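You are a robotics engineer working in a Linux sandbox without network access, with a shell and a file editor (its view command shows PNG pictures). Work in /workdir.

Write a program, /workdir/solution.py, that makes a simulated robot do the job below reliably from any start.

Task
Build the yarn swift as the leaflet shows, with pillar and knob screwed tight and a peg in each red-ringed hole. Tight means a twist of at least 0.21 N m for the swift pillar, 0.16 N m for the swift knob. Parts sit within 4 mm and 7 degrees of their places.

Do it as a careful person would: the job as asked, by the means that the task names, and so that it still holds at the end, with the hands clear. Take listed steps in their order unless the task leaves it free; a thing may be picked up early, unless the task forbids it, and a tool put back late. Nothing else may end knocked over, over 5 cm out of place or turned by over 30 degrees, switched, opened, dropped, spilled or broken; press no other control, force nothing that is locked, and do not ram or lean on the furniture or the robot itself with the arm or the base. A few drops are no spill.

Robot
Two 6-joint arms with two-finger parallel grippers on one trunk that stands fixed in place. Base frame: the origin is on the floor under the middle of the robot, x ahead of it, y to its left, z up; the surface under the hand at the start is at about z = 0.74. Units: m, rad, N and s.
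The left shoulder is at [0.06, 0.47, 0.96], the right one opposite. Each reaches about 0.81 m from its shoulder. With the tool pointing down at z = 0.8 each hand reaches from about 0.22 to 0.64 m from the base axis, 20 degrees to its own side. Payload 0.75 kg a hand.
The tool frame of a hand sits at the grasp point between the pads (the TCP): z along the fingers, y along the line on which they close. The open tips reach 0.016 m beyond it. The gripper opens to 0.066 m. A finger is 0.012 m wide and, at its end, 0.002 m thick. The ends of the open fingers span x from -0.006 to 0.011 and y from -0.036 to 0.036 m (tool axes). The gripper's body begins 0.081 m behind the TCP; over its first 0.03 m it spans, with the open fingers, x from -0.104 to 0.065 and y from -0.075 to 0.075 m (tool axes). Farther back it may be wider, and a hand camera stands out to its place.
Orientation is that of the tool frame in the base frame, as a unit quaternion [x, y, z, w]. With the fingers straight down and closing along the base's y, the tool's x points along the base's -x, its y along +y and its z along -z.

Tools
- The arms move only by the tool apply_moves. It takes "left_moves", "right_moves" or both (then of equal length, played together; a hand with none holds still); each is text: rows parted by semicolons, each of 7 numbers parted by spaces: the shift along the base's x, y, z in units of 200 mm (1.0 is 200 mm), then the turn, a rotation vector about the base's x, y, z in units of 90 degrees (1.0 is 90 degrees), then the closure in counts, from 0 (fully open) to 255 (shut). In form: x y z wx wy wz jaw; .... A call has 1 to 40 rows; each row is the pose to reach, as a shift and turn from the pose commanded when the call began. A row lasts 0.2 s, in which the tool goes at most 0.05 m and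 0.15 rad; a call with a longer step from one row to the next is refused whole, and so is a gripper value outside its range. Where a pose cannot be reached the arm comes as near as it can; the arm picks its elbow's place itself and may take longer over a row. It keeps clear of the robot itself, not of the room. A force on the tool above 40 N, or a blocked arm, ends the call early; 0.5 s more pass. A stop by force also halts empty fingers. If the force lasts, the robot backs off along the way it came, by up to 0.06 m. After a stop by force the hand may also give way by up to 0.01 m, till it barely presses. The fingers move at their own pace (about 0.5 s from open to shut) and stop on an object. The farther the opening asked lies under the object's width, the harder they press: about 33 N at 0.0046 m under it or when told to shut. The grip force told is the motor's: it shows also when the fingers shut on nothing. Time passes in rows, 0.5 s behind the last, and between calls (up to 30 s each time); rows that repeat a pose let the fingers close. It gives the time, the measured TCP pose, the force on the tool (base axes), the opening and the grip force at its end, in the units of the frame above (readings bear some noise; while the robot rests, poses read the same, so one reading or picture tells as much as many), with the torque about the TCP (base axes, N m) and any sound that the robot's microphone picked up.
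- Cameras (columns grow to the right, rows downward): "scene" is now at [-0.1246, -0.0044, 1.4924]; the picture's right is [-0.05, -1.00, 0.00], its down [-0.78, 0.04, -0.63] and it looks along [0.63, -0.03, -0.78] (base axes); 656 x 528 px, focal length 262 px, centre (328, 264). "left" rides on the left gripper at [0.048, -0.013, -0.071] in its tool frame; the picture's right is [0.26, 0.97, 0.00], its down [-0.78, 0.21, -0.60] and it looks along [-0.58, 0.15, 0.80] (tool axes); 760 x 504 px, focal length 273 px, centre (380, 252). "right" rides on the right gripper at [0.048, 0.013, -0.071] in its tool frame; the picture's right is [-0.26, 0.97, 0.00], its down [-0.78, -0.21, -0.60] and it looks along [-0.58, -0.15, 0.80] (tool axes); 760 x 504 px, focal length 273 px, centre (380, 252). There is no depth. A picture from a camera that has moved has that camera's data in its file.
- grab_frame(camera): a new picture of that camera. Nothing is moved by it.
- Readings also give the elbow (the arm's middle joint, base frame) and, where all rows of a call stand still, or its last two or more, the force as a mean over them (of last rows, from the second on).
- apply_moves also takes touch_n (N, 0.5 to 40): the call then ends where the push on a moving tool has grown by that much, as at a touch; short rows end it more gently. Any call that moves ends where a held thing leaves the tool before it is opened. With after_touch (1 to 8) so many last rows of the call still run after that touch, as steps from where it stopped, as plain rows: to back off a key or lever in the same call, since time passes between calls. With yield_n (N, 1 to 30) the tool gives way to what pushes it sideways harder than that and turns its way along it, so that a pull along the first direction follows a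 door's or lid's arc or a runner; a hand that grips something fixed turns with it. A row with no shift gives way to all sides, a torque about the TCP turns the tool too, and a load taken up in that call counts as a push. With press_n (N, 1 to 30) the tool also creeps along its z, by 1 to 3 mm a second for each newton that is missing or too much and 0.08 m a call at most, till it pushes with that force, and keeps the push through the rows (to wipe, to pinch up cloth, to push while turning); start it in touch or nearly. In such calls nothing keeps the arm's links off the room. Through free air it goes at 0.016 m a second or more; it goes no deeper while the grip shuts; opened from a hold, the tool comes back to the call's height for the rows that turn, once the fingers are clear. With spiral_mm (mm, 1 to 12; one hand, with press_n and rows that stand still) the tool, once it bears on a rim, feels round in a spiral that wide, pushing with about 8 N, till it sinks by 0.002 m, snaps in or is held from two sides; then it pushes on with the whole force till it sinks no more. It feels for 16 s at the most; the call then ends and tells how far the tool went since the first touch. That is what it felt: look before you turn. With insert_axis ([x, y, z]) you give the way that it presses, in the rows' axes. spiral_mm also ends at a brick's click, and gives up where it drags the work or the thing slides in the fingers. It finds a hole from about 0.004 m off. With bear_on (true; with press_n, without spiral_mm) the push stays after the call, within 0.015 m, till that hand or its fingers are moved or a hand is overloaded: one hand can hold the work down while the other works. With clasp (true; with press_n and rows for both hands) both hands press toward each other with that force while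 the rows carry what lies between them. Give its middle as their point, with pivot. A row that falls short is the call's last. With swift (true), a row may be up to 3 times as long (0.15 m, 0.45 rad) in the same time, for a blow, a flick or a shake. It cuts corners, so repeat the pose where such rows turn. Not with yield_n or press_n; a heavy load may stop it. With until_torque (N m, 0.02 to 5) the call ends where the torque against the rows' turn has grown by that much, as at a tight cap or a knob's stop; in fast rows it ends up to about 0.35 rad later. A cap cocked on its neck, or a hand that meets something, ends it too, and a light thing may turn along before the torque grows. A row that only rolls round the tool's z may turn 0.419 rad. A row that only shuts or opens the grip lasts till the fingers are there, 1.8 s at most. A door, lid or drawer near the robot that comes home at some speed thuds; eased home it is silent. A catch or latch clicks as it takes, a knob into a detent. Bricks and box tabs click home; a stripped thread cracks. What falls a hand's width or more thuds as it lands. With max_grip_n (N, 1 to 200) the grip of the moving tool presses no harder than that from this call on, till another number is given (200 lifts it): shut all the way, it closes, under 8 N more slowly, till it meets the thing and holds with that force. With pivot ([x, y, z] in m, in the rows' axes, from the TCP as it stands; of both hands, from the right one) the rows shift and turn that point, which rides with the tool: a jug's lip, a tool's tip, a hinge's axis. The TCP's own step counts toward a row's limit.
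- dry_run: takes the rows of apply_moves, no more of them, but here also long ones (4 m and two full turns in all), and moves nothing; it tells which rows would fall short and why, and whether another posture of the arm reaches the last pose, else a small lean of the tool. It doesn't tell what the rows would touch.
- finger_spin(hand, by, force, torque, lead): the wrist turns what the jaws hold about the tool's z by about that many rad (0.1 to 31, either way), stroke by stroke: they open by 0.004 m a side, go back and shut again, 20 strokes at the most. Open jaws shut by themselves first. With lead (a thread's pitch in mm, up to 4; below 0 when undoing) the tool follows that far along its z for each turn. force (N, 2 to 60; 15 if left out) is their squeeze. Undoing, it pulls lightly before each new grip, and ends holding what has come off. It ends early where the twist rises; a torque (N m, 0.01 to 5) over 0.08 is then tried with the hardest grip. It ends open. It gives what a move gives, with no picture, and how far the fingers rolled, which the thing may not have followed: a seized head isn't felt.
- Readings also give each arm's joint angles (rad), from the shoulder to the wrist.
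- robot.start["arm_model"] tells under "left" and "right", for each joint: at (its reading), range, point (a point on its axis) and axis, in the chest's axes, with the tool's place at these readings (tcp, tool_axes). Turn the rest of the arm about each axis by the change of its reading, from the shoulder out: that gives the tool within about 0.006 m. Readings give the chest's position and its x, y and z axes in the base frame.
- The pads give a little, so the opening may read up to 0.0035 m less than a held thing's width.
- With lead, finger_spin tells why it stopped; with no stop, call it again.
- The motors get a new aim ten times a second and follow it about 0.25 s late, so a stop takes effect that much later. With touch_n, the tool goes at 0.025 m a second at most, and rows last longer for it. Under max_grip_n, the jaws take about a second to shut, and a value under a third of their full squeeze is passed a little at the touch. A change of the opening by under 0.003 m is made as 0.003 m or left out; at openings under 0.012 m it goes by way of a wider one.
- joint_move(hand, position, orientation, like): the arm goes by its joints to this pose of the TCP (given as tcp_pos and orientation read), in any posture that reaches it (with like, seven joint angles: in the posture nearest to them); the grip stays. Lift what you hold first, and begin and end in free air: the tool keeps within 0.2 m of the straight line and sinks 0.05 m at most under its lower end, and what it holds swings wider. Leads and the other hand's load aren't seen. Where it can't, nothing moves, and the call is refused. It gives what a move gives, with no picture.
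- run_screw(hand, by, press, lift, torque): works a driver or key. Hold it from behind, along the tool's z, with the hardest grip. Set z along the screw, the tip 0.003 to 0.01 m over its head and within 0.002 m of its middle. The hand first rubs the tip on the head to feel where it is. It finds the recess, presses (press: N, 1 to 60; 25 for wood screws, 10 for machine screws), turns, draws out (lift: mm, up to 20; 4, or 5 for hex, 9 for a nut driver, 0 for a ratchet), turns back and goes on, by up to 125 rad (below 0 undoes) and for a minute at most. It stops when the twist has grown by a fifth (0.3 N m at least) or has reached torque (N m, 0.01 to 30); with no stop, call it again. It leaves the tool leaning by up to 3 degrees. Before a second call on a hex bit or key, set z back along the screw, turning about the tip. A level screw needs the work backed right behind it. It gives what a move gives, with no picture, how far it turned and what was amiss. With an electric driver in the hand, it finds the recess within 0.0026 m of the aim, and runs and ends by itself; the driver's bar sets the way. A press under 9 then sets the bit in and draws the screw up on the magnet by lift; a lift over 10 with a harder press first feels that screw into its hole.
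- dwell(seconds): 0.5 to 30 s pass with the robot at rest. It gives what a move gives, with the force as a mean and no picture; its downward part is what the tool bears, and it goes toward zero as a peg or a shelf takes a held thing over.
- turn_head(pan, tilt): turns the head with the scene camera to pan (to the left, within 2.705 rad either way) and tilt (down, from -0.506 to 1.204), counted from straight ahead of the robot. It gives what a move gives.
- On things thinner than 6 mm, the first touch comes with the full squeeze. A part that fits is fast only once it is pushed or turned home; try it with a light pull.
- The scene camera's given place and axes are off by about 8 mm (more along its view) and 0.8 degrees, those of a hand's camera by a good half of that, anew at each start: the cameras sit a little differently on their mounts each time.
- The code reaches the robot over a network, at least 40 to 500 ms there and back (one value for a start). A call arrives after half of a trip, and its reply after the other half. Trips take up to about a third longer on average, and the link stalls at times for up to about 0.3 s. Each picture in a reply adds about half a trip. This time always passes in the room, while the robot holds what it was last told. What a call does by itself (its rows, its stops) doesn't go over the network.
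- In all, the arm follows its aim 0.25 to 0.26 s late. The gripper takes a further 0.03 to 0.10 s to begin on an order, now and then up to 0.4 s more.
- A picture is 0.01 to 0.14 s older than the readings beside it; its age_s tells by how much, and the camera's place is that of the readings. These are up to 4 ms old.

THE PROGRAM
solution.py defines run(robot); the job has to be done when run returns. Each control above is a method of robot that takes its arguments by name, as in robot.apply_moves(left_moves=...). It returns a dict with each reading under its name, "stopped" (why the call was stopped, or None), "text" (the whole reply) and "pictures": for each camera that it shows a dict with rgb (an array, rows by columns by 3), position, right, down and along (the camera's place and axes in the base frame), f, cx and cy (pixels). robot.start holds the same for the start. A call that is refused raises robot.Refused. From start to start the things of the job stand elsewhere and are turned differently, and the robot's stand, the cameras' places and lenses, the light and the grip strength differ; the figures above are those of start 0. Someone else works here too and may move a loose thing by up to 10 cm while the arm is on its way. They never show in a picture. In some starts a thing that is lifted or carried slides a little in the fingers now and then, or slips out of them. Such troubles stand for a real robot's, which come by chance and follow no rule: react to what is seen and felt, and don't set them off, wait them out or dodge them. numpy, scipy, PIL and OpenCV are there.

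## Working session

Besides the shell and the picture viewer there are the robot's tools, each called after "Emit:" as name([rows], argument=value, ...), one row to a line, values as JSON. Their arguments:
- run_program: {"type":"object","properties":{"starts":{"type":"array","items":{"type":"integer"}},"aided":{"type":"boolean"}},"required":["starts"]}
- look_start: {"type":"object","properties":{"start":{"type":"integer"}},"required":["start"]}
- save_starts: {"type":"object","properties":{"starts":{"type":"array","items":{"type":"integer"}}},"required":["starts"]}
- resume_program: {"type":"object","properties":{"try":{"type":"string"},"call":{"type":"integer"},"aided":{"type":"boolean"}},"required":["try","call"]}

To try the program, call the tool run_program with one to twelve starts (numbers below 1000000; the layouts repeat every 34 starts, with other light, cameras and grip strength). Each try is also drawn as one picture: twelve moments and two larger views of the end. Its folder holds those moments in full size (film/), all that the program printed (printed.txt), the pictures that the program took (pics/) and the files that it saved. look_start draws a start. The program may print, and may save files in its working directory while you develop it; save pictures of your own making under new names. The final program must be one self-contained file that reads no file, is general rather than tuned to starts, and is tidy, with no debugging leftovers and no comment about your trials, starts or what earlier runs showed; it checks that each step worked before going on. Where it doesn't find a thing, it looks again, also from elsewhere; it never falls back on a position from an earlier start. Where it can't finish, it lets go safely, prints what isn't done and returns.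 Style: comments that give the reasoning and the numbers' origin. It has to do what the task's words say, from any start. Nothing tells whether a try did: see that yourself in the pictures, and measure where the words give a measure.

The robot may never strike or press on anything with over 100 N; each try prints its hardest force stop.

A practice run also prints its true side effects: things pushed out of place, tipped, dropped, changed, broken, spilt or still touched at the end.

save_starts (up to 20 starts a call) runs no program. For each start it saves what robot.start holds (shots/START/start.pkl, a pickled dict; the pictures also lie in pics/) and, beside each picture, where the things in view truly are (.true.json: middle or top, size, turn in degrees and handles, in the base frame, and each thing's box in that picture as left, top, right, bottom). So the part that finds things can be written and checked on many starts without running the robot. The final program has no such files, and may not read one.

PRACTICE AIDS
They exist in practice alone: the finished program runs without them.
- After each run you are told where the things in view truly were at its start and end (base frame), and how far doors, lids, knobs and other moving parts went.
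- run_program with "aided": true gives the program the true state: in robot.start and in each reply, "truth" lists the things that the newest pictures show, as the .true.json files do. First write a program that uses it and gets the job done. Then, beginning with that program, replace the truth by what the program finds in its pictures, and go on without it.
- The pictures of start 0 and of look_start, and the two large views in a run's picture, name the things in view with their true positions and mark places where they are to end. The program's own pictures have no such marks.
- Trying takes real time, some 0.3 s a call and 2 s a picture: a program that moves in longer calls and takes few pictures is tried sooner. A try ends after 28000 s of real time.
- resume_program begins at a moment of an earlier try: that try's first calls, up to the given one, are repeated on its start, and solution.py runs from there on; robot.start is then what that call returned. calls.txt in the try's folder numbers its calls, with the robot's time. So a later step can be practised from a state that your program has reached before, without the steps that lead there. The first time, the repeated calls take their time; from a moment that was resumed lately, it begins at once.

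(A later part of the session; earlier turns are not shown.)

```bash
cd /workdir && cat src/30*
```

```text
# ---------------------------------------------------------------- pictures

def camera_pose(picture):
    T = pose(picture["position"])
    T[:3, :3] = Rotation.from_matrix(np.c_[picture["right"], picture["down"], picture["along"]]).as_matrix()
    return T


def read(image, pixels):
    pixels = pixels.astype(np.float32)
    return cv2.remap(image, pixels[..., 0], pixels[..., 1], cv2.INTER_LINEAR, borderMode=cv2.BORDER_REPLICATE)


class View:
    """A picture, and for each paint a map of how well each pixel's colour agrees with it."""

    def __init__(self, picture):
        self.focal, self.middle = picture["f"], np.array([picture["cx"], picture["cy"]]) - 0.5
        self.size = np.array(picture["rgb"].shape[1::-1])
        image = cv2.GaussianBlur(picture["rgb"].astype(np.float32), (0, 0), 0.6) + 4
        # The grey table sets the white balance and the exposure; its middle is taken if enough of that is in view.
        some = image[::4, ::4].reshape(-1, 3)
        usable = (some.mean(1) > 45) & (some.max(1) < 250)
        ground = self.ground(camera_pose(picture), np.mgrid[:self.size[0]:4, :self.size[1]:4].T.reshape(-1, 2), TABLE)
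        middle = usable & (abs(ground[:, :2] - (0.55, 0)) < (0.3, 0.6)).all(1)
        some = some[middle if middle.sum() > 1000 else usable]
        tints, tint = np.log(some[:, ::2] / some[:, 1:2]), np.zeros(2)
        for width in (0.3, 0.2, 0.1, 0.06):
            grey = np.argsort(norm(tints - tint, axis=1))[:max(200, np.sum(norm(tints - tint, axis=1) < width))]
            tint = np.median(tints[grey], 0)
        self.image = image / (np.exp([tint[0], 0, tint[1]]) * np.median(some[grey, 1])).astype(np.float32)
        red, blue = (np.log(self.image[..., k] / self.image[..., 1]) for k in (0, 2))
        light = self.image.mean(2)
        self.grey = (np.hypot(red, blue) < 0.13) & (light > 0.6)
        around = cv2.resize(np.where(self.grey, light, 1).clip(0, 2.5) * 100, None, fx=0.125, fy=0.125).astype(np.uint8)
        around = cv2.resize(cv2.medianBlur(around, 25), tuple(self.size.tolist())) / np.float32(100)
        self.paints = [ramp(red, -0.05, -0.2),
                       ramp(blue, -0.12, -0.25) * ramp(red, 0.35, 0.25) * ramp(red + blue, -0.42, -0.3) * ramp(light, 0.3, 0.45),
                       ramp(red, 0.13, 0.28) * ramp(red + blue, -0.17, 0.0) * ramp(light, 0.95, 0.65),
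                       ramp(red + blue, -0.15, -0.35),
                       ramp(np.hypot(red, blue), 0.2, 0.1) * ramp(light / around, 1.05, 1.25),
                       ramp(red, 0.1, 0.2) * ramp(blue, -0.15, -0.28) * ramp(light, 0.15, 0.3),
                       ramp(light, 0.45, 0.3) * ramp(np.hypot(red, blue), 0.35, 0.2)]

    def project(self, points):
        return points[..., :2] / np.maximum(points[..., 2:], MM) * self.focal + self.middle

    def ground(self, camera, pixels, height):
        """Where the pixels' rays come down to this height; far away for those that do not."""
        rays = np.c_[(pixels - self.middle) / self.focal, np.ones(len(pixels))] @ camera[:3, :3].T
        return camera[:3, 3] + rays * (height - camera[2, 3]) / np.minimum(rays[:, 2:], -1e-3)

    def shows(self, points, border=4):
        pixels = self.project(points)
        return (points[..., 2] > 0.02) & ((pixels > border) & (pixels < self.size - 1 - border)).all(-1)

    def paint(self, paints, pixels, maps=None):
        """Row by row, the agreement of the pixels with that row's paint."""
        values = np.zeros(pixels.shape[:2], np.float32)
        for paint in np.unique(paints):
            values[paints == paint] = read((maps or self.paints)[paint], pixels[paints == paint])
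        return values


class Outline:
    """Points along those edges of a shape that the camera sees, with T the shape's pose in the camera's axes."""

    def __init__(self, view, shape, T, others, most=260):
        eye = inv(T)[:3, 3]
        sight = eye - shape.edges[:, :3]
        left, right = (np.sum(shape.edges[:, k:k + 3] * sight, 1) > 0 for k in (6, 9))
        seen = (left != right) | left & (shape.edges[:, 12] != SMOOTH)
        edges = shape.edges[seen]
        along = edges[:, 3:6] - edges[:, :3]
        pixels = norm(along, axis=1) * view.focal / norm(sight[seen] - along / 2, axis=1)
        ends = np.cumsum(pixels * np.where(edges[:, 12] == MARK, 1.5, 1))
        gap = max(min(2, ends[-1] / 40), ends[-1] / 3 / most)
        spots = np.arange(gap / 2, ends[-1], gap)
        index = np.searchsorted(ends, spots)
        edges, along = edges[index], along[index]
        points = edges[:, 3:6] - along * ((ends[index] - spots) / np.diff(ends, prepend=0)[index])[:, None]
        facing = np.einsum("nkj,nj->nk", edges[:, 6:12].reshape(-1, 2, 3), unit(eye - points))
        # The green paint is glossy. A side seen at under 13 degrees mirrors the table, so its upper edge is the rim.
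        faces = np.sum(facing > 0.22 * (edges[:, 13:] == GREEN), 1)
        # A crease too near the rim would be drawn onto the rim's edge, so 15 mm of either face have to span 4 pixels.
        wide = facing.min(1) * 0.015 * view.focal / norm(eye - points, axis=1) > 4 * (edges[:, 12] == CREASE)
        rim = faces == 1
        keep = np.flatnonzero((rim | (faces == 2) & wide) & view.shows(moved(T, points)))
        keep = keep[~shape.hides(points[keep], eye, -0.25 * MM)]
        for other, place, margin in others:
            here = moved(T, points[keep])
            near = norm(np.cross(unit(here), moved(place, other.centre)), axis=1) < other.radius + margin
            if near.any():
                back = inv(place)
                keep = np.delete(keep, np.flatnonzero(near)[other.hides(moved(back, here[near]), back[:3, 3], margin)])
        keep = keep[::1 + len(keep) // (2 * most)]
        self.points, self.rim, self.paints = points[keep], rim[keep], edges[keep, 13].astype(int)
        self.plain = np.where(self.rim | (edges[keep, 12] == MARK), 1, 0.2)  # creases are often too faint to see
        here = moved(T, self.points)
        self.pixels = view.project(here)
        # How each pixel moves with a twist of the shape.
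        slope = (np.eye(3)[:2] - here[:, :2, None] / here[:, 2, None, None] * Z) * view.focal / here[:, 2, None, None]
        slope = slope @ T[:3, :3]
        self.flow = np.concatenate([slope, np.cross(self.points[:, None], slope)], 2)
        self.normals = unit(np.einsum("nij,nj->ni", slope, along[keep])[:, ::-1] * [1, -1])
        outward = np.einsum("nij,nj,ni->n", slope, edges[keep, 6:9] + edges[keep, 9:12], self.normals)
        self.normals *= np.where(self.rim & (outward < 0), -1, 1)[:, None]
        self.across = np.einsum("ni,nij->nj", self.normals, self.flow)

    def doubt(self, covariance):
        """How far, in pixels, the outline may lie from where it is drawn (one standard deviation)."""
        return np.sqrt(np.percentile(np.sum(self.across @ covariance * self.across, 1), 90))

    def importance(self, covariance):
        """A weight for each point: a bar's short end tells what its long sides cannot."""
        rows = self.across * np.sqrt(self.plain)[:, None]
        leverage = np.sum(rows @ inv(rows.T @ rows + 10 * inv(covariance)) * rows, 1)
        return np.clip(leverage / leverage.mean(), 0, 6) + 0.4 * self.rim


def rough_match(view, outline, covariance, seed):
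    """The likely twist that has the shape's paint inside its rim and not outside, by narrowing random trials."""
    shares = np.cumsum(outline.importance(covariance) * outline.rim)
    rim = np.searchsorted(shares, (np.arange(80) + 0.5) / 80 * shares[-1])
    random, root = np.random.default_rng(seed), np.linalg.cholesky(covariance)
    trials = random.normal(size=(1500, 6)) * 1.3
    for width in np.geomspace(np.clip(outline.doubt(covariance) / 4, 1.5, 5), 1.5, 4):
        maps = {paint: cv2.GaussianBlur(view.paints[paint], (0, 0), width * 0.7) for paint in set(outline.paints)}
        pixels = outline.pixels[rim, None] + np.einsum("nij,kj->nki", outline.flow[rim], trials @ root.T, optimize=True)
        inner, outer = (view.paint(outline.paints[rim], pixels + side * width * outline.normals[rim, None], maps)
                        for side in (-1, 1))
        best = trials[np.argsort(0.004 * np.sum(trials ** 2, 1) - (inner - 0.8 * outer).mean(0))[:12]]
        trials = np.repeat(best, 60, 0) + random.normal(size=(720, 6)) * min(0.5, width / outline.doubt(covariance))
        trials[::60] = best
    return root @ best[0]


def find_edges(view, outline, reach):
    """For each point of the outline: how far along its normal the picture's edge lies, and how surely."""
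    steps = np.arange(-reach - 2.5, reach + 2.6, 0.5)
    pixels = outline.pixels[:, None] + steps[:, None] * outline.normals[:, None]
    colours, paint = read(view.image, pixels), view.paint(outline.paints, pixels)
    steps, inner, outer = steps[5:-5], paint[:, :-10], paint[:, 10:]
    contrast = norm(colours[:, 6:-4] - colours[:, 4:-6], axis=2)
    peak = np.zeros(contrast.shape, bool)
    peak[:, 1:-1] = (contrast[:, 1:-1] >= contrast[:, :-2]) & (contrast[:, 1:-1] > contrast[:, 2:])
    doubt = 0.1 if reach > 4 else 0.5  # close by, the edge's place counts for more than its colours
    fitting = np.where(outline.rim[:, None], (doubt + inner) * (1 + doubt - outer) / (1 + doubt) ** 2,
                       (doubt + np.maximum(inner, outer)) / (1 + doubt))
    strength = contrast ** 2 / (contrast ** 2 + 0.06 ** 2)  # the table's mottle stays under 0.03
    score = peak * (contrast > 0.035) * strength * fitting * np.exp(-0.5 * (steps / reach) ** 2)
    rows, best = np.arange(len(score)), np.clip(score.argmax(1), 1, len(steps) - 2)
    before, top, after = (contrast[rows, best + k] for k in (-1, 0, 1))
    offset = steps[best] + np.clip(0.25 * (before - after) / np.minimum(before - 2 * top + after, -1e-9), -0.5, 0.5)
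    weight = strength[rows, best] * np.sqrt(fitting[rows, best]) * (score[rows, best] > 0.03)
    return offset, weight, np.where(outline.rim, inner[rows, best], np.maximum(inner, outer)[rows, best])


@dataclass
class Match:
    T: np.ndarray  # the shape's pose in the camera's axes
    information: np.ndarray  # what the picture tells about a twist of it
    support: float  # share of the outline that lies on an edge of the picture
    fixed: np.ndarray  # the same among those edges that fix the shape along its x, and along its y
    colour: float  # share that has the right paint beside it
    surprise: float  # distance from the expected pose, in standard deviations

    def convincing(self):
        """True matches have about 0.75 to 1 for support, false ones under 0.55."""
        return self.support > 0.62 and self.fixed.min() > 0.5 and self.surprise < 5

    def merit(self):
        return 0.7 * self.support + 0.3 * self.fixed.min() + 0.2 * (self.colour - 0.8) - 0.004 * self.surprise ** 2


def fit_edges(view, shape, T, reaches, expected, covariance, others):
    """Draws the shape from the pose T onto the picture's edges, seeking them ever less far away."""
    stiffness = inv(covariance)
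    for reach in reaches:
        outline = Outline(view, shape, T, others)
        if outline.rim.sum() < 12:
            return None
        offset, weight, colour = find_edges(view, outline, reach)
        weight = weight * (outline.rim | (reach < 5))
        drift, twist = twist_of(inv(expected) @ T), np.zeros(6)
        for scale in np.geomspace(reach / 2, max(0.4, reach / 6), 5):
            # Neighbouring points err alike, so each counts as if good to a pixel only.
            trust = weight / (1 + ((offset - outline.across @ twist) / scale) ** 2) / np.clip(scale, 1, 2) ** 2
            information = outline.across.T @ (outline.across * trust[:, None])
            twist = np.linalg.solve(information + stiffness, outline.across.T @ (trust * offset) - stiffness @ drift)
        T = T @ nudge(twist)
    near = max(0.9, 0.3 * MM * view.focal / norm(moved(T, outline.points.mean(0))))
    on_edge = (weight > 0) & (abs(offset - outline.across @ twist) < near)
    share, drift = outline.importance(covariance), twist_of(inv(expected) @ T)
    fixing = unit(outline.across[:, :3])[:, :2] ** 2 * outline.plain[:, None]
    return Match(T, information, np.average(on_edge, weights=share), on_edge @ fixing / (fixing.sum(0) + 0.5),
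                 np.average(colour, weights=share), np.sqrt(drift @ stiffness @ drift))


def match_shape(view, shape, expected, covariance, others):
    """The best of a few fits of the shape to the picture. None if too little of it is in view."""
    outline = Outline(view, shape, expected, others)
    if outline.rim.sum() < 12:
        return None
    doubt, matches = outline.doubt(covariance), []
    for attempt in range(4 if doubt > 2.5 else 2):
        reach = np.clip(doubt * (1, 3)[attempt % 2] + 2, 3, (6, 20)[attempt % 2])
        reaches = np.r_[np.geomspace(reach, 2, 2 + int(2 * np.log(reach / 2))), 2]
        start = expected @ nudge(rough_match(view, outline, covariance, attempt)) if doubt > 2.5 else expected
        matches += filter(None, [fit_edges(view, shape, start, reaches, expected, covariance, others)])
        if matches and matches[-1].merit() > 0.88:
            break
    return max(matches, key=Match.merit, default=None)


def find_table(view, camera):
    """The table's near, right and left edge, from the largest grey patch at its height and the 15 mm rim around that."""
    grid = np.mgrid[0.15:0.95:0.005, -0.9:0.9:0.005, TABLE:TABLE + 1][..., 0].transpose(1, 2, 0)
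    points = moved(inv(camera), grid)
    grey = read(view.grey.astype(np.uint8), view.project(points)) * view.shows(points)
    labels = cv2.connectedComponents(cv2.morphologyEx(grey, cv2.MORPH_OPEN, np.ones((3, 3))))[1]
    near = np.argmax(np.sum(labels == 1 + np.bincount(labels.ravel())[1:].argmax(), 1) > 20)
    across = grid[0, grey[near:near + 30].mean(0) > 0.5, 1]
    return grid[near, 0, 0] - 0.015, across.min() - 0.015, across.max() + 0.015


def inside(table, points):
    """How far within the table's edges each point is."""
    return np.min([points[..., 0] - table[0], points[..., 1] - table[1], table[2] - points[..., 1]], 0)


def accounted_for(view, camera, others, table):
    """The pixels that show one of the other shapes, the floor around the table, or the picture's border."""
    ground = view.ground(camera, np.mgrid[:view.size[0]:2, :view.size[1]:2].T.reshape(-1, 2), TABLE)
    floor = ((inside(table, ground) < 0) & (ground[:, 0] < 0.9)).reshape((view.size[::-1] + 1) // 2)
    taken = cv2.resize(floor.astype(np.uint8), tuple(view.size.tolist()))
    taken[[0, -1]] = taken[:, [0, -1]] = 1
    for other, place, _ in others:
        for corners in (moved(place, corners) for corners in other.corners):
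            if corners[:, 2].min() > 0.01:
                cv2.fillConvexPoly(taken, cv2.convexHull(view.project(corners).round().astype(np.int32)), 1)
    return cv2.dilate(taken, np.ones((3, 3))) > 0


def seek(view, camera, shape, rests, others, table):
    """Poses on the table in which the shape covers most paint of its colour that is not yet accounted for.

    Gives the best for each way of resting and each quarter turn, if more than half of it agrees."""
    random, taken = np.random.default_rng(0), accounted_for(view, camera, others, table)
    points, paints = shape.samples(random)
    # What may be hidden counts a little against a pose, bare table fully.
    maps = {paint: np.where(taken, np.float32(0.3), view.paints[paint]) for paint in set(paints)}
    back, cell, guesses = inv(camera), 0.005 + shape.radius / 25, []

    def gain(around, trials):
        flat = (around[:, None, 0] + 1j * around[:, None, 1]) * np.exp(1j * trials[:, 2]) + trials[:, 0] + 1j * trials[:, 1]
        pixels = view.project(moved(back, np.stack(np.broadcast_arrays(flat.real, flat.imag, TABLE + around[:, None, 2]), -1)))
        u, v = (pixels - pixels.mean(0)).T
        area = np.sqrt(abs(u.var(1) * v.var(1) - (u * v).mean(1) ** 2))
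        return (view.paint(paints, pixels, maps).mean(0) - 0.45) * area * (inside(table, trials) > 0)

    for rest in rests:
        centre = moved(rest, shape.centre)
        around = moved(rest, points) - centre * [1, 1, 0]
        seeds = view.ground(camera, np.argwhere(maps[shape.paint] > 0.5)[:, ::-1], TABLE + centre[2])
        seeds = np.unique((seeds[inside(table, seeds) > 0, :2] / cell).round(), axis=0) * cell
        for quarter in np.arange(4 if len(seeds) else 0) * np.pi / 2:
            trials = np.vstack([np.c_[seeds, np.full(len(seeds), quarter + yaw)] for yaw in np.arange(0, 90, 9) * DEG])
            trials = random.permutation(trials)[:6000]
            for width in (1, 0.6, 0.35, 0.2):
                best = trials[np.argsort(-gain(around, trials))[:10]]
                trials = np.vstack([best, np.repeat(best, 40, 0) + random.normal(size=(400, 3)) * width * [cell, cell, 0.1]])
            x, y, yaw = best[0]
            guesses.append((gain(around, best[:1])[0], pose((x, y, TABLE), Z * yaw) @ pose(-centre * [1, 1, 0]) @ rest))
    most = max([0] + [value for value, _ in guesses])
    return [T for value, T in guesses if value > 0.4 * most > 0]


def shows_notch(view, shape, T):
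    """Whether a bar lies notch up. Along its top the brightness then varies by 12 % or more, else by under 3 %."""
    top = shape.corners[1][:, 2].max()
    points = np.array([[(x, y, top) for x in np.arange(-30, 31) * MM] for y in (-0.009, 0.009)])
    return np.log(read(view.image, view.project(moved(T, points))).sum(2)).std(1).mean() > 0.07


# ---------------------------------------------------------------- what is believed to be where

class Belief:
    """One Kalman filter over the errors of the joints, of the cameras' mounts and of the things' poses."""

    def __init__(self, size=240):
        self.x, self.P, self.used = np.zeros(size), np.zeros((size, size)), 0

    def reserve(self, sigma):
        index = slice(self.used, self.used + len(sigma))
        self.used += len(sigma)
        self.restart(index, np.diag(np.square(sigma)))
        return index

    def restart(self, index, covariance):
        self.x[index] = self.P[index] = self.P[:, index] = 0
        self.P[index, index] = covariance

    def measure(self, rows, misses, sigma):
        gain = self.P @ rows.T @ inv(rows @ self.P @ rows.T + np.diag(np.square(sigma)))
        self.x += gain @ misses
        self.shrink(gain @ rows @ self.P)

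    def shrink(self, amount):
        self.P -= (amount + amount.T) / 2

    def relative(self, frame, base):
        """The frame's pose in the base's axes, and the twist of it that each error causes."""
        T = frame.pose()
        return inv(base.pose()) @ T, adjoint(inv(T)) @ (frame.twists() - base.twists())

    def expect(self, frame, camera):
        """Where the camera should see the frame; one picture is trusted to 0.15 mm and 0.1 degrees at best."""
        T, rows = self.relative(frame, camera)
        floor = spread(0.1 + 0.6 * norm(T[:3, 3]), 0.1) ** 2
        return T, rows, rows @ self.P @ rows.T + np.diag(floor)

    def absorb(self, frame, camera, match):
        before = self.x.copy()
        for _ in range(3):
            T, rows, covariance = self.expect(frame, camera)
            miss = twist_of(inv(T) @ match.T) + rows @ (self.x - before)
            self.x = before + self.P @ rows.T @ np.linalg.solve(covariance, miss)
        joint = match.information @ inv(np.eye(6) + covariance @ match.information)
        self.shrink(self.P @ rows.T @ joint @ rows @ self.P)


class Room:
    """The base frame, on which every chain of frames ends."""

    def __init__(self, belief):
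        self.belief = belief

    def pose(self):
        return np.eye(4)

    def twists(self):
        return np.zeros((6, len(self.belief.x)))


class Frame:
    """A pose that is known only so well and rides on a parent: the room, a hand or another frame."""

    def __init__(self, parent, local, sigma):
        self.belief, self.parent, self.rest = parent.belief, parent, local
        self.index = self.belief.reserve(sigma)

    def local(self):
        return self.rest @ nudge(self.belief.x[self.index])

    def pose(self):
        return self.parent.pose() @ self.local()

    def twists(self):
        twists = self.parent.twists()
        twists[:, self.index] += adjoint(self.pose())
        return twists

    def covariance(self, sigma, axes):
        back = np.kron(np.eye(2), self.pose()[:3, :3].T @ axes.pose()[:3, :3])
        return back @ np.diag(np.square(sigma)) @ back.T

    def put(self, parent, local, sigma):
        """Forgets what was known. The new doubt is given along the parent's axes."""
        self.parent, self.rest = parent, local
        self.belief.x[self.index] = 0
        self.belief.restart(self.index, self.covariance(sigma, parent))

    def loosen(self, sigma, axes=None):
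        self.belief.P[self.index, self.index] += self.covariance(sigma, axes or self.parent)

    def hand_over(self, parent):
        """Lets the frame ride on another parent from where it is now."""
        self.rest, rows = self.belief.relative(self, parent)
        self.parent = parent
        self.belief.x[self.index] = 0
        self.belief.P[self.index] = rows @ self.belief.P
        self.belief.P[:, self.index] = self.belief.P @ rows.T

    def pin(self, point, direction, value, sigma):
        """Tells the filter how far along one of the parent's directions a point of the frame lies."""
        T, rows = self.belief.relative(self, self.parent)
        own = direction @ T[:3, :3]
        self.belief.measure(np.r_[own, np.cross(point, own)][None] @ rows, [value - direction @ moved(T, point)], [sigma])
```

```bash
cd /workdir && cat src/40* src/45* src/50*
```

```text
# ---------------------------------------------------------------- one arm

FULL_OPENING = 0.066
# The joints are springs (N m per rad) with dry friction, so a joint comes to rest short of its command.
# These figures were read off the force and angle readings; the arm refines the last two as it moves.
STIFFNESS = np.array([70, 185, 165, 43, 68, 7.0])
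DEAD_BAND = np.array([5, 13, 7, 2, 3, 4]) * 1e-3
JITTER = np.array([1, 2.5, 3.5, 2, 3.5, 2]) * 1e-3  # stick and slip leave each joint this far off at random
DROOP = np.array([0, -3, -2.5, 0, 0, 0]) * 1e-3  # rad for each N m of the hand's weight
# The true angles differ from their readings by a constant, by some bending, and by a rest that wanders.
OFFSET_SIGMA = np.array([25, 25, 25, 40, 40, 40]) * 1e-3
BENDING_SIGMA = np.array([1, 3, 4, 8, 8, 1]) * 1e-3
WANDER_SIGMA = np.array([1.5, 1.5, 2, 3, 3, 3]) * 1e-3
# The joints' ranges, cut where the arm would leave the table's room, stretch out straight or fold onto itself.
LOWEST = np.array([-0.9, -1.7, CRANK + 0.15, -3.03, -1.8, -3.03])
HIGHEST = np.array([1.9, 1.21, 2.8, 3.03, 2.17, 3.03])


def joint_torques(side, q, force, point=np.zeros(3)):
    """The torques that a force at a point of the tool puts on the joints."""
    T, twists = forward(side, q)
    return twists.T @ np.r_[force, np.cross(moved(T, point), force)]


class Arm:
    """Moves the true tool, which is neither where it is read to be nor where it is told to go."""

    def __init__(self, robot, belief, name):
        self.robot, self.belief, self.name, self.side = robot, belief, name, 1 if name == "right" else -1
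        self.offset, self.bending, self.wander = map(belief.reserve, (OFFSET_SIGMA, BENDING_SIGMA, WANDER_SIGMA))
        self.reading = self.held = None
        self.note(robot.start)
        self.command, self.closure, self.opening = self.reading, 0, FULL_OPENING
        mount = inv(forward(self.side, self.reading)[0]) @ camera_pose(robot.start["pictures"][name])
        self.camera = Frame(self, mount, spread(4.5, 0.3))  # the task's figures for the mount
        # For each joint, its lead = bias + droop * weight + dead band * direction, as a small Kalman filter.
        self.leads = np.c_[np.zeros(6), DROOP, DEAD_BAND]
        self.lead_doubt = np.array([np.diag([0.005, 0.002, 0.4 * band]) ** 2 for band in DEAD_BAND])
        self.idle_twists = [0.06] * 3  # what the last joint reads (N m) when it turns an empty hand

    def note(self, reply):
        """Takes in new readings. The joints are read in steps of 1.5 mrad; the tool's place is finer."""
        self.reply = reply
        self.width, self.torque = reply[self.name + "_width"], np.array(reply[self.name + "_torque"])
        q = np.delete(reply[self.name + "_joint angles"], 2)
        T, twists = forward(self.side, q)
        told = pose(reply[self.name + "_tcp_pos"], Rotation.from_quat(reply[self.name + "_orientation"]).as_rotvec())
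        sigma = spread(0.15, 0.07)
        rows = adjoint(pose(-T[:3, 3])) @ twists / sigma[:, None]
        q = q + np.linalg.solve(rows.T @ rows + np.eye(6) / 0.0007 ** 2, rows.T @ (step_between(T, told) / sigma))
        if self.reading is not None:
            kept = np.exp(-norm(q - self.reading) / 1.5)
            self.belief.x[self.wander] *= kept
            self.belief.P[self.wander] *= kept
            self.belief.P[:, self.wander] *= kept
            self.belief.P[self.wander, self.wander] += np.diag(WANDER_SIGMA ** 2 * (1 - kept ** 2))
        self.reading, self.weight = q, self.weight_at(q)

    def load_at(self, q):
        if self.held is None:
            return np.zeros(6)
        return joint_torques(self.side, q, -self.held.weight * Z, moved(self.held.local(), self.held.shape.centre))

    def weight_at(self, q):
        return joint_torques(self.side, q, -11 * Z, -0.12 * Z) + self.load_at(q)

    def error(self, weight):
        x = self.belief.x
        return x[self.offset] + x[self.wander] + x[self.bending] * weight

    def angles(self):
        return self.reading + self.error(self.weight)

    def pose(self):
        return forward(self.side, self.angles())[0]

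    def twists(self):
        joints, twists = forward(self.side, self.angles())[1], np.zeros((6, len(self.belief.x)))
        twists[:, self.offset] = twists[:, self.wander] = joints
        twists[:, self.bending] = joints * self.weight
        return twists

    def strain(self, q):
        """A cost for each posture: it grows near a joint's end and near a straight wrist, and is infinite there."""
        told = q - self.error(self.weight)
        room = np.minimum(told - LOWEST, HIGHEST - told) / [0.1, 0.04, 0.1, 0.2, 0.08, 0.15]
        room = np.concatenate([room, abs(told[..., 4:5]) / 0.2], -1)
        return np.where(room.min(-1) > 1, np.sum(ramp(room, 3, 1) ** 2, -1), np.inf)

    def jump(self, q):
        """Goes by the joints through free air; unlike rows, this sets the command anew."""
        q = np.clip(q - self.error(self.weight_at(q)), LOWEST, HIGHEST)
        T = forward(self.side, q)[0]
        try:
            self.note(self.robot.joint_move(hand=self.name, position=T[:3, 3].tolist(), like=np.insert(q, 2, 0).tolist(),
                                            orientation=Rotation.from_matrix(T[:3, :3]).as_quat().tolist()))
        except self.robot.Refused as refusal:
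            if q[4] * self.reading[4] < 0:  # rows cannot be relied on to flip the wrist
                raise Trouble(f"a move of the {self.name} arm was refused: {refusal}")
            self.play([q] * 3)
        self.command = q
        self.check_arrival()

    def check_arrival(self):
        if self.reply["stopped"] or "out of reach" in self.reply["text"]:
            # The motors then hold the arm where it is.
            self.command = self.reading + self.leads[:, 0] + self.leads[:, 1] * self.weight
            raise Trouble(f"the {self.name} arm did not get there: {self.reply['stopped'] or 'out of reach'}")

    def play(self, commands):
        """Sends the commands as rows, with more rows between those that lie too far apart."""
        rows, last = [], self.command
        for q in np.clip(commands, LOWEST, HIGHEST):
            step = step_between(forward(self.side, last)[0], forward(self.side, q)[0])
            turn = abs(q - last)[5] / 0.4 if abs(q - last)[:5].max() < 1e-9 else abs(q - last).sum() / 0.14
            rows += list(np.linspace(last, q, 2 + int(max(norm(step[:3]) / 0.046, turn)))[1:])
            last = q
        for first in range(0, len(rows), 40):
            start, part = forward(self.side, self.command)[0], rows[first:first + 40]
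            steps = [step_between(start, forward(self.side, q)[0]) / np.repeat([0.2, np.pi / 2], 3) for q in part]
            text = "; ".join(" ".join(f"{value:.6f}" for value in step) + f" {self.closure}" for step in steps)
            self.note(self.robot.apply_moves(**{self.name + "_moves": text}))
            self.command = part[-1]
            self.check_arrival()

    def follow(self, path, push=np.zeros(3), learn=True):
        """Goes through true joint angles, a row for each, with every joint told ahead by its lead.

        With a push (N), the joints are told further by what their springs need to exert it at the tool."""
        path = np.vstack([self.angles(), path])
        commands, directions = [], np.zeros(6)
        for k, q in enumerate(path[1:], 1):
            # A joint that has next to no way to go is told the middle of its dead band, and so stays put.
            way = path[min(k + 2, len(path) - 1)] - path[max(k - 3, 0)]
            directions = np.where(abs(way) > 0.0008, np.sign(way), directions)
            weight = self.weight_at(q)
            terms = np.c_[np.ones(6), weight, directions]
            sag = (joint_torques(self.side, q, push) - self.load_at(q)) / STIFFNESS
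            commands.append(q - self.error(weight) + np.sum(self.leads * terms, 1) + sag)
        self.play(commands + commands[-1:] * 2)
        for joint in np.flatnonzero(directions * learn):
            doubt, row = self.lead_doubt[joint], terms[joint]
            doubt[0, 0] += 0.001 ** 2 + 0.003 ** 2 * min(1, norm(path[-1] - path[0]))
            gain = doubt @ row / (row @ doubt @ row + JITTER[joint] ** 2)
            miss = self.command[joint] - self.reading[joint] - self.leads[joint] @ row - sag[joint]
            self.leads[joint] += gain * np.clip(miss, -0.02, 0.02)
            doubt -= np.outer(gain, row @ doubt)

    def angles_for(self, poses):
        return near_angles(self.side, np.reshape(poses, (-1, 4, 4)), self.angles())

    def slide(self, T, pace=0.012, **options):
        """Goes straight to a pose nearby, by so many metres a row at most, and slows down before it."""
        start = self.pose()
        step = step_between(start, T)
        count = 1 + int(1.5 * max(norm(step[:3]), norm(step[3:]) / 10) / pace)
        shares = np.sin(np.linspace(0, np.pi / 2, count + 1)[1:])
        back = pose(-start[:3, 3]) @ start
        self.follow(self.angles_for([pose(start[:3, 3] + s * step[:3], s * step[3:]) @ back for s in shares]), **options)

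    def miss(self, T, point=np.zeros(3)):
        """How far a point of the tool is from where the pose T would have it, and the turn that is lacking."""
        return step_between(self.pose() @ pose(point), T @ pose(point))

    def settle(self, T, point=np.zeros(3), within=0.4 * MM, tries=5):
        """Corrects until the point is sideways within the distance; height and lean matter less."""
        for _ in range(tries):
            miss = self.miss(T, point)
            if norm(miss[:2]) < within and abs(miss[2]) < 3 * within and norm(miss[3:]) < 30 * within:
                return
            self.slide(T)

    def press(self, force):
        self.follow([self.angles()], -force * Z, learn=False)

    def roll(self, angle):
        """Turns the last joint alone, clockwise as the hand sees it."""
        self.play([self.command + np.eye(6)[5] * self.side * angle] * 2)

    def twist(self):
        """The clockwise torque on the last joint, its friction included."""
        return -self.torque @ forward(self.side, self.reading)[0][:3, 2]

    def give(self):
        """How far the tool has to be told past a touch for each newton that it is to press down."""
        return np.sum(joint_torques(self.side, self.reading, Z) ** 2 / STIFFNESS)

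    def grip(self, width):
        self.opening = width or self.opening
        self.closure = int(np.clip(round(255 * (1 - width / FULL_OPENING)), 0, 255))
        self.play([self.command] * 3)


# ---------------------------------------------------------------- the parts and how they can be held

TIP = np.array([3.4, 0, 14.7])  # the middle of a finger's end, in the tool's axes (mm)


@dataclass(eq=False)
class Grip:
    tool: np.ndarray  # the tool's pose in the part's axes
    width: float
    cost: float


def grip(point, in_tool, lean, width, cost=0.0):
    """The grip that has a point of the part at a given place between the fingers (mm, degrees)."""
    return Grip(tool_pose(np.array(point) * MM, 0, lean * DEG) @ pose(-np.array(in_tool) * MM), width * MM, cost)


def bar_grips(width):
    """Beside the notch, so that the fingers clear the bar that crosses there. Leaning gives a longer reach."""
    return [grip((along, 0, 7), TIP, lean, width, cost)
            for along, lean, cost in ((31, 0, 0), (-33, 0, 0.2), (31, -25, 0.5), (-33, 20, 0.4), (-33, 40, 0.8))]


def flat_grips(width, height, leans):
    """For a low round part, with the fingers' lower corners at the given height."""
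    return [grip((0, 0, height + abs(5 * np.sin(lean * DEG))), TIP * [lean != 0, 1, 1], lean, width, abs(lean) / 50)
            for lean in leans]


def lying(height, tilt):
    return pose(Z * height * MM) @ turned(Y, tilt * DEG)


class Thing(Frame):
    """A part with its weight (N), its grips, the poses it can rest in, and the turns that leave it looking alike."""

    def __init__(self, room, name, shape, symmetry, weight=0.0, grips=(), rests=(np.eye(4),)):
        super().__init__(room, np.eye(4), np.ones(6))
        self.name, self.shape, self.balls, self.weight, self.grips = name, shape, shape.balls(), weight, grips
        self.rests, self.round = rests, symmetry > 2
        self.spins = self.approaches = np.array([turned(Z, k * 2 * np.pi / symmetry) for k in range(symmetry)])
        if symmetry == 2:
            # A bar that lies across the way, just out of reach, can be taken aslant. It rolls square as the fingers shut.
            slants = [pose(Z * 9 * MM, X * angle * DEG) @ pose(-Z * 7 * MM) for angle in (-16, -9, 9, 16)]
            self.approaches = np.vstack([self.spins] + [slant @ self.spins for slant in slants])
        self.found = False  # it has been seen, and has not been missed since
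        self.sure = False  # a hand's camera has seen it there, and nothing has spoken against that since

    def middle(self):
        return moved(self.pose(), self.shape.centre)

    def root(self):
        """The thing itself, or the one at the bottom of those that it is built onto."""
        return self.parent.root() if isinstance(self.parent, Thing) else self

    def known(self):
        return self.root().found

    def lose(self, room):
        self.put(room, self.pose(), np.ones(6))
        self.found = self.sure = False


@dataclass(eq=False)
class Seat:
    """A part's pose in the axes of the base that takes it, and how far above that the two begin to engage."""

    base: object
    place: np.ndarray
    entry: float = 0.0
    thread: float = 0.0  # a part that is screwed on rests this high till it is turned

    def pose(self):
        return self.base.pose() @ self.place

    def height(self, thing):
        """How far above its place the thing sits; infinite if it is not on this seat at all."""
        apart = thing.local()[:3, 3] - self.place[:3, 3]
        return apart[2] if thing.parent is self.base and norm(apart[:2]) < 0.01 else np.inf


def seat(base, along, height, turn, entry, thread=0):
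    return Seat(base, pose(np.array([along, 0, height]) * MM, Z * turn * DEG), entry * MM, thread * MM)


def make_things(room):
    # The pillar lies on its side. A grip at 45 degrees or so to its axis can hold it both lying and standing.
    pillar_grips = [grip((0, 0, 27), (0, 0, 9), 0, 30, 0.2)] + [
        grip((0, 0, 24), (3, 0, 8), lean, 30, cost)
        for lean, cost in ((25, 0.2), (42, 0.3), (55, 0.3), (-42, 0.5), (90, 0), (-90, 0), (-65, 0.3), (-115, 0.4), (-132, 0.7))]
    # Lying far away and across the way, it can only be taken by its two faces, beside the rod.
    pillar_grips += [Grip(pose(Z * 25 * MM, X * sign * np.pi / 2) @ pose(-(TIP + 6.5 * Z) * MM), 50 * MM, 1.5) for sign in (-1, 1)]
    peg_grips = [grip((0, 0, 48), (3, 0, 8), lean, 16, cost)
                 for lean, cost in ((10, 0.1), (25, 0), (40, 0), (55, 0.2), (-40, 0.3), (90, 0), (-90, 0))]
    # Large things come first, so that they are accounted for when small ones of a like colour are sought.
    return [Thing(room, "leaflet", LEAFLET, 1),
            Thing(room, "studded foot", STUDDED_FOOT, 2, 1.1, bar_grips(36)),
            Thing(room, "cross foot", CROSS_FOOT, 2, 1.1, bar_grips(36)),
            Thing(room, "lower arm", LOWER_BAR, 2, 1.0, bar_grips(30)),
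            Thing(room, "upper arm", UPPER_BAR, 2, 1.0, bar_grips(30)),
            Thing(room, "peg block", BLOCK, 2),
            Thing(room, "pillar", PILLAR, 24, 0.35, pillar_grips, [lying(15, 88.8), np.eye(4)]),
            Thing(room, "knob", KNOB, 24, 0.1, flat_grips(28, 5, (0, 20, 35, 50))),
            Thing(room, "bearing ring", RING, 24, 0.1, flat_grips(34, 2, (0, 20, 35, 50))),
            *(Thing(room, f"peg {number}", PEG, 24, 0.1, peg_grips, [lying(7.7, 89.2)]) for number in (1, 2, 3, 4))]


# ---------------------------------------------------------------- the workplace

ON_TABLE = spread((0, 0, 0.2), (0.1, 0.1, 0))  # how truly a thing lies on the table
PLAY = spread((0.3, 0.3, 0.2), (0.5, 0.5, 0.7))  # how truly a fitted part sits
HEAD_SIGMA = spread((8, 8, 14), 0.8)  # the task's figures for the head camera's mount


class Cell:
    """The robot, the things, and the pictures that keep track of them."""

    def __init__(self, robot):
        self.robot, self.belief, self.random = robot, Belief(), np.random.default_rng(0)
        self.room, self.table = Room(self.belief), None
        self.head = Frame(self.room, np.eye(4), HEAD_SIGMA)
        self.guess = Frame(self.room, np.eye(4), np.ones(6))  # stands in for a thing while a place is tried for it
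        self.left, self.right = self.arms = [Arm(robot, self.belief, name) for name in ("left", "right")]
        self.things = make_things(self.room)
        (self.leaflet, self.foot, self.cross, self.lower, self.upper, self.block, self.pillar, self.knob,
         self.ring, *self.pegs) = self.things
        self.twins = {self.foot: self.cross, self.cross: self.foot, self.lower: self.upper, self.upper: self.lower}
        self.sockets = [seat(self.block, along, 4, 0, 16) for along in (-75, -25, 25, 75)]
        for peg, socket in zip(self.pegs, self.sockets):
            peg.put(self.block, socket.place, spread((0.7, 0.7, 0.5), (1.2, 1.2, 0.1)))
            peg.sure = True
        for arm in self.arms:
            self.find_fingers(arm, View(robot.start["pictures"][arm.name]))

    def find_fingers(self, arm, view):
        """Where the fingers appear tells how the camera sits on the hand."""
        T, _, covariance = self.belief.expect(arm, arm.camera)
        match = match_shape(view, fingers_shape(arm.width), T, covariance, [])
        if match is not None and match.support > 0.8:
            self.belief.absorb(arm, arm.camera, match)

    def view(self, camera):
        name = "scene" if camera is self.head else camera.parent.name
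        picture = self.robot.grab_frame(camera=name)["pictures"][name]
        if camera is self.head:
            camera.rest = camera_pose(picture)
        return View(picture)

    def riders(self, thing):
        return [other for other in self.things if other is not thing and other.root() is thing]

    def obstacles(self, *left_out):
        return [(thing.shape, thing.pose()) for thing in self.things if thing.known() and thing not in left_out]

    def in_sight(self, camera, *left_out):
        """All that may hide something: shapes, their poses in the camera's axes, and margins."""
        back = inv(camera.pose())
        return ([(shape, back @ T, MM) for shape, T in self.obstacles(*left_out)]
                + [(fingers_shape(arm.width), back @ arm.pose(), 0.7 * MM) for arm in self.arms if arm.camera is camera])

    def match(self, view, camera, thing, frame):
        """Matches a thing where it is believed to be, or else at a guess, to which all that rides on it is moved along."""
        shape, members = thing.shape, [thing] + self.riders(thing) * (frame is not thing)
        if self.cross in members[1:]:
            shape = shape.joined(self.cross.shape, self.cross.local())
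        T, _, covariance = self.belief.expect(frame, camera)
        match = match_shape(view, shape, T, covariance, self.in_sight(camera, *members))
        if match is None:
            return None
        # In the hand's shade the ring is no whiter than the table. The head's pixels span 4 mm or so.
        match.support *= match.colour > 0.5 or (thing is self.ring and frame is thing)
        match.support *= thing not in self.pegs or norm(match.T[:3, 3] - T[:3, 3]) < 0.02  # else it may be the next peg
        match.information *= 0.1 if camera is self.head else 1
        if frame is thing and thing in self.twins and thing.root() is self.cross.parent:
            match.fixed = match.fixed[1:]  # a bar's ends are often out of view, but the bars that cross it stand in
        if not thing.round:
            # The sides of a bar are glossy and narrow, so its roll is not trusted to less than 2 degrees.
            roll = np.r_[0.02 * Y, X]
            told = match.information @ roll
            match.information -= np.outer(told, told) / (roll @ told + (2 * DEG) ** -2)
        return match

    def confirm(self, view, camera, thing):
        """Whether the picture shows the thing about where it is believed to be, which is then refined.

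        None if that place is hidden."""
        match = self.match(view, camera, thing, thing)
        if match and match.support > 0.8 and match.surprise > 5:
            thing.loosen(spread(2, 2))  # so clear a picture counts for more than the belief
            match = self.match(view, camera, thing, thing)
        if match and match.convincing():
            self.belief.absorb(thing, camera, match)
        return match and bool(match.convincing())

    def confirm_moved(self, view, camera, thing):
        """The same for a thing that may have slid in the fingers, or been nudged along with what it rides on."""
        before = self.belief.P.copy()
        if thing.parent in self.arms:
            thing.loosen(spread((6, 0.5, 6), (4, 12, 4)))
        else:
            thing.root().loosen(spread((5, 5, 0), (0, 0, 5)))
        good = self.confirm(view, camera, thing)
        if not good:
            self.belief.P = before
        return good

    def locate(self, view, camera, thing):
        """Finds a thing in a picture: where it is believed to be, or else anywhere on the table."""
        slack = 3 + 60 * thing.shape.radius  # how far off, in millimetres, seek may be
        sigma, riders = ON_TABLE + spread((slack, slack, 0), (0, 0, 5)), self.riders(thing)
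        match = thing.known() and self.match(view, camera, thing, thing)
        options = [(match.merit() + 0.1, match, None)] if match and match.convincing() else []
        if not options or match.merit() < 0.8:
            for T in seek(view, camera.pose(), thing.shape, thing.rests, self.in_sight(camera, thing, *riders), self.table):
                # What has parts on it must keep its sense, which its outline alone does not tell.
                if not (thing.known() and riders and T[:3, 0] @ thing.pose()[:3, 0] < 0.75):
                    self.guess.put(self.room, T, sigma)
                    match = self.match(view, camera, thing, self.guess)
                    options += [(match.merit(), match, T)] if match and match.convincing() else []
        if not options:
            return False
        _, match, T = max(options, key=lambda option: option[0])
        seen, twin = thing, self.twins.get(thing)
        if T is not None:
            if twin and not twin.known() and shows_notch(view, thing.shape, match.T) != (thing in (self.foot, self.lower)):
                seen = twin
            seen.put(self.room, T, sigma)
            seen.found = True
        self.belief.absorb(seen, camera, match)
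        return seen is thing or self.locate(view, camera, thing)

    def refine(self, view, camera, *left_out):
        """Refines all things near a hand's camera, those that fill most of the picture first. Gives those seen."""
        distance = {thing: norm(thing.middle() - camera.pose()[:3, 3]) for thing in self.things
                    if thing.known() and thing not in (self.leaflet, *left_out)}
        return [thing for thing in sorted(distance, key=lambda thing: distance[thing] / thing.shape.radius)
                if distance[thing] < 0.4 and self.confirm(view, camera, thing)]

    def look(self, arm, *wanted):
        """Takes a picture with the hand's camera, and notes for the wanted things whether it shows them."""
        view = self.view(arm.camera)
        seen = self.refine(view, arm.camera)
        seen += [thing.root() for thing in seen if not thing.round]  # any bar of the swift tells where its foot is
        for thing in wanted:
            thing.sure = thing in seen or bool(self.confirm_moved(view, arm.camera, thing))

    def require(self, arm, *wanted):
        self.look(arm, *wanted)
        for thing in wanted:
            if not thing.sure:
                raise Trouble(f"the {arm.name} camera does not show the {thing.name} where it should be")
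```

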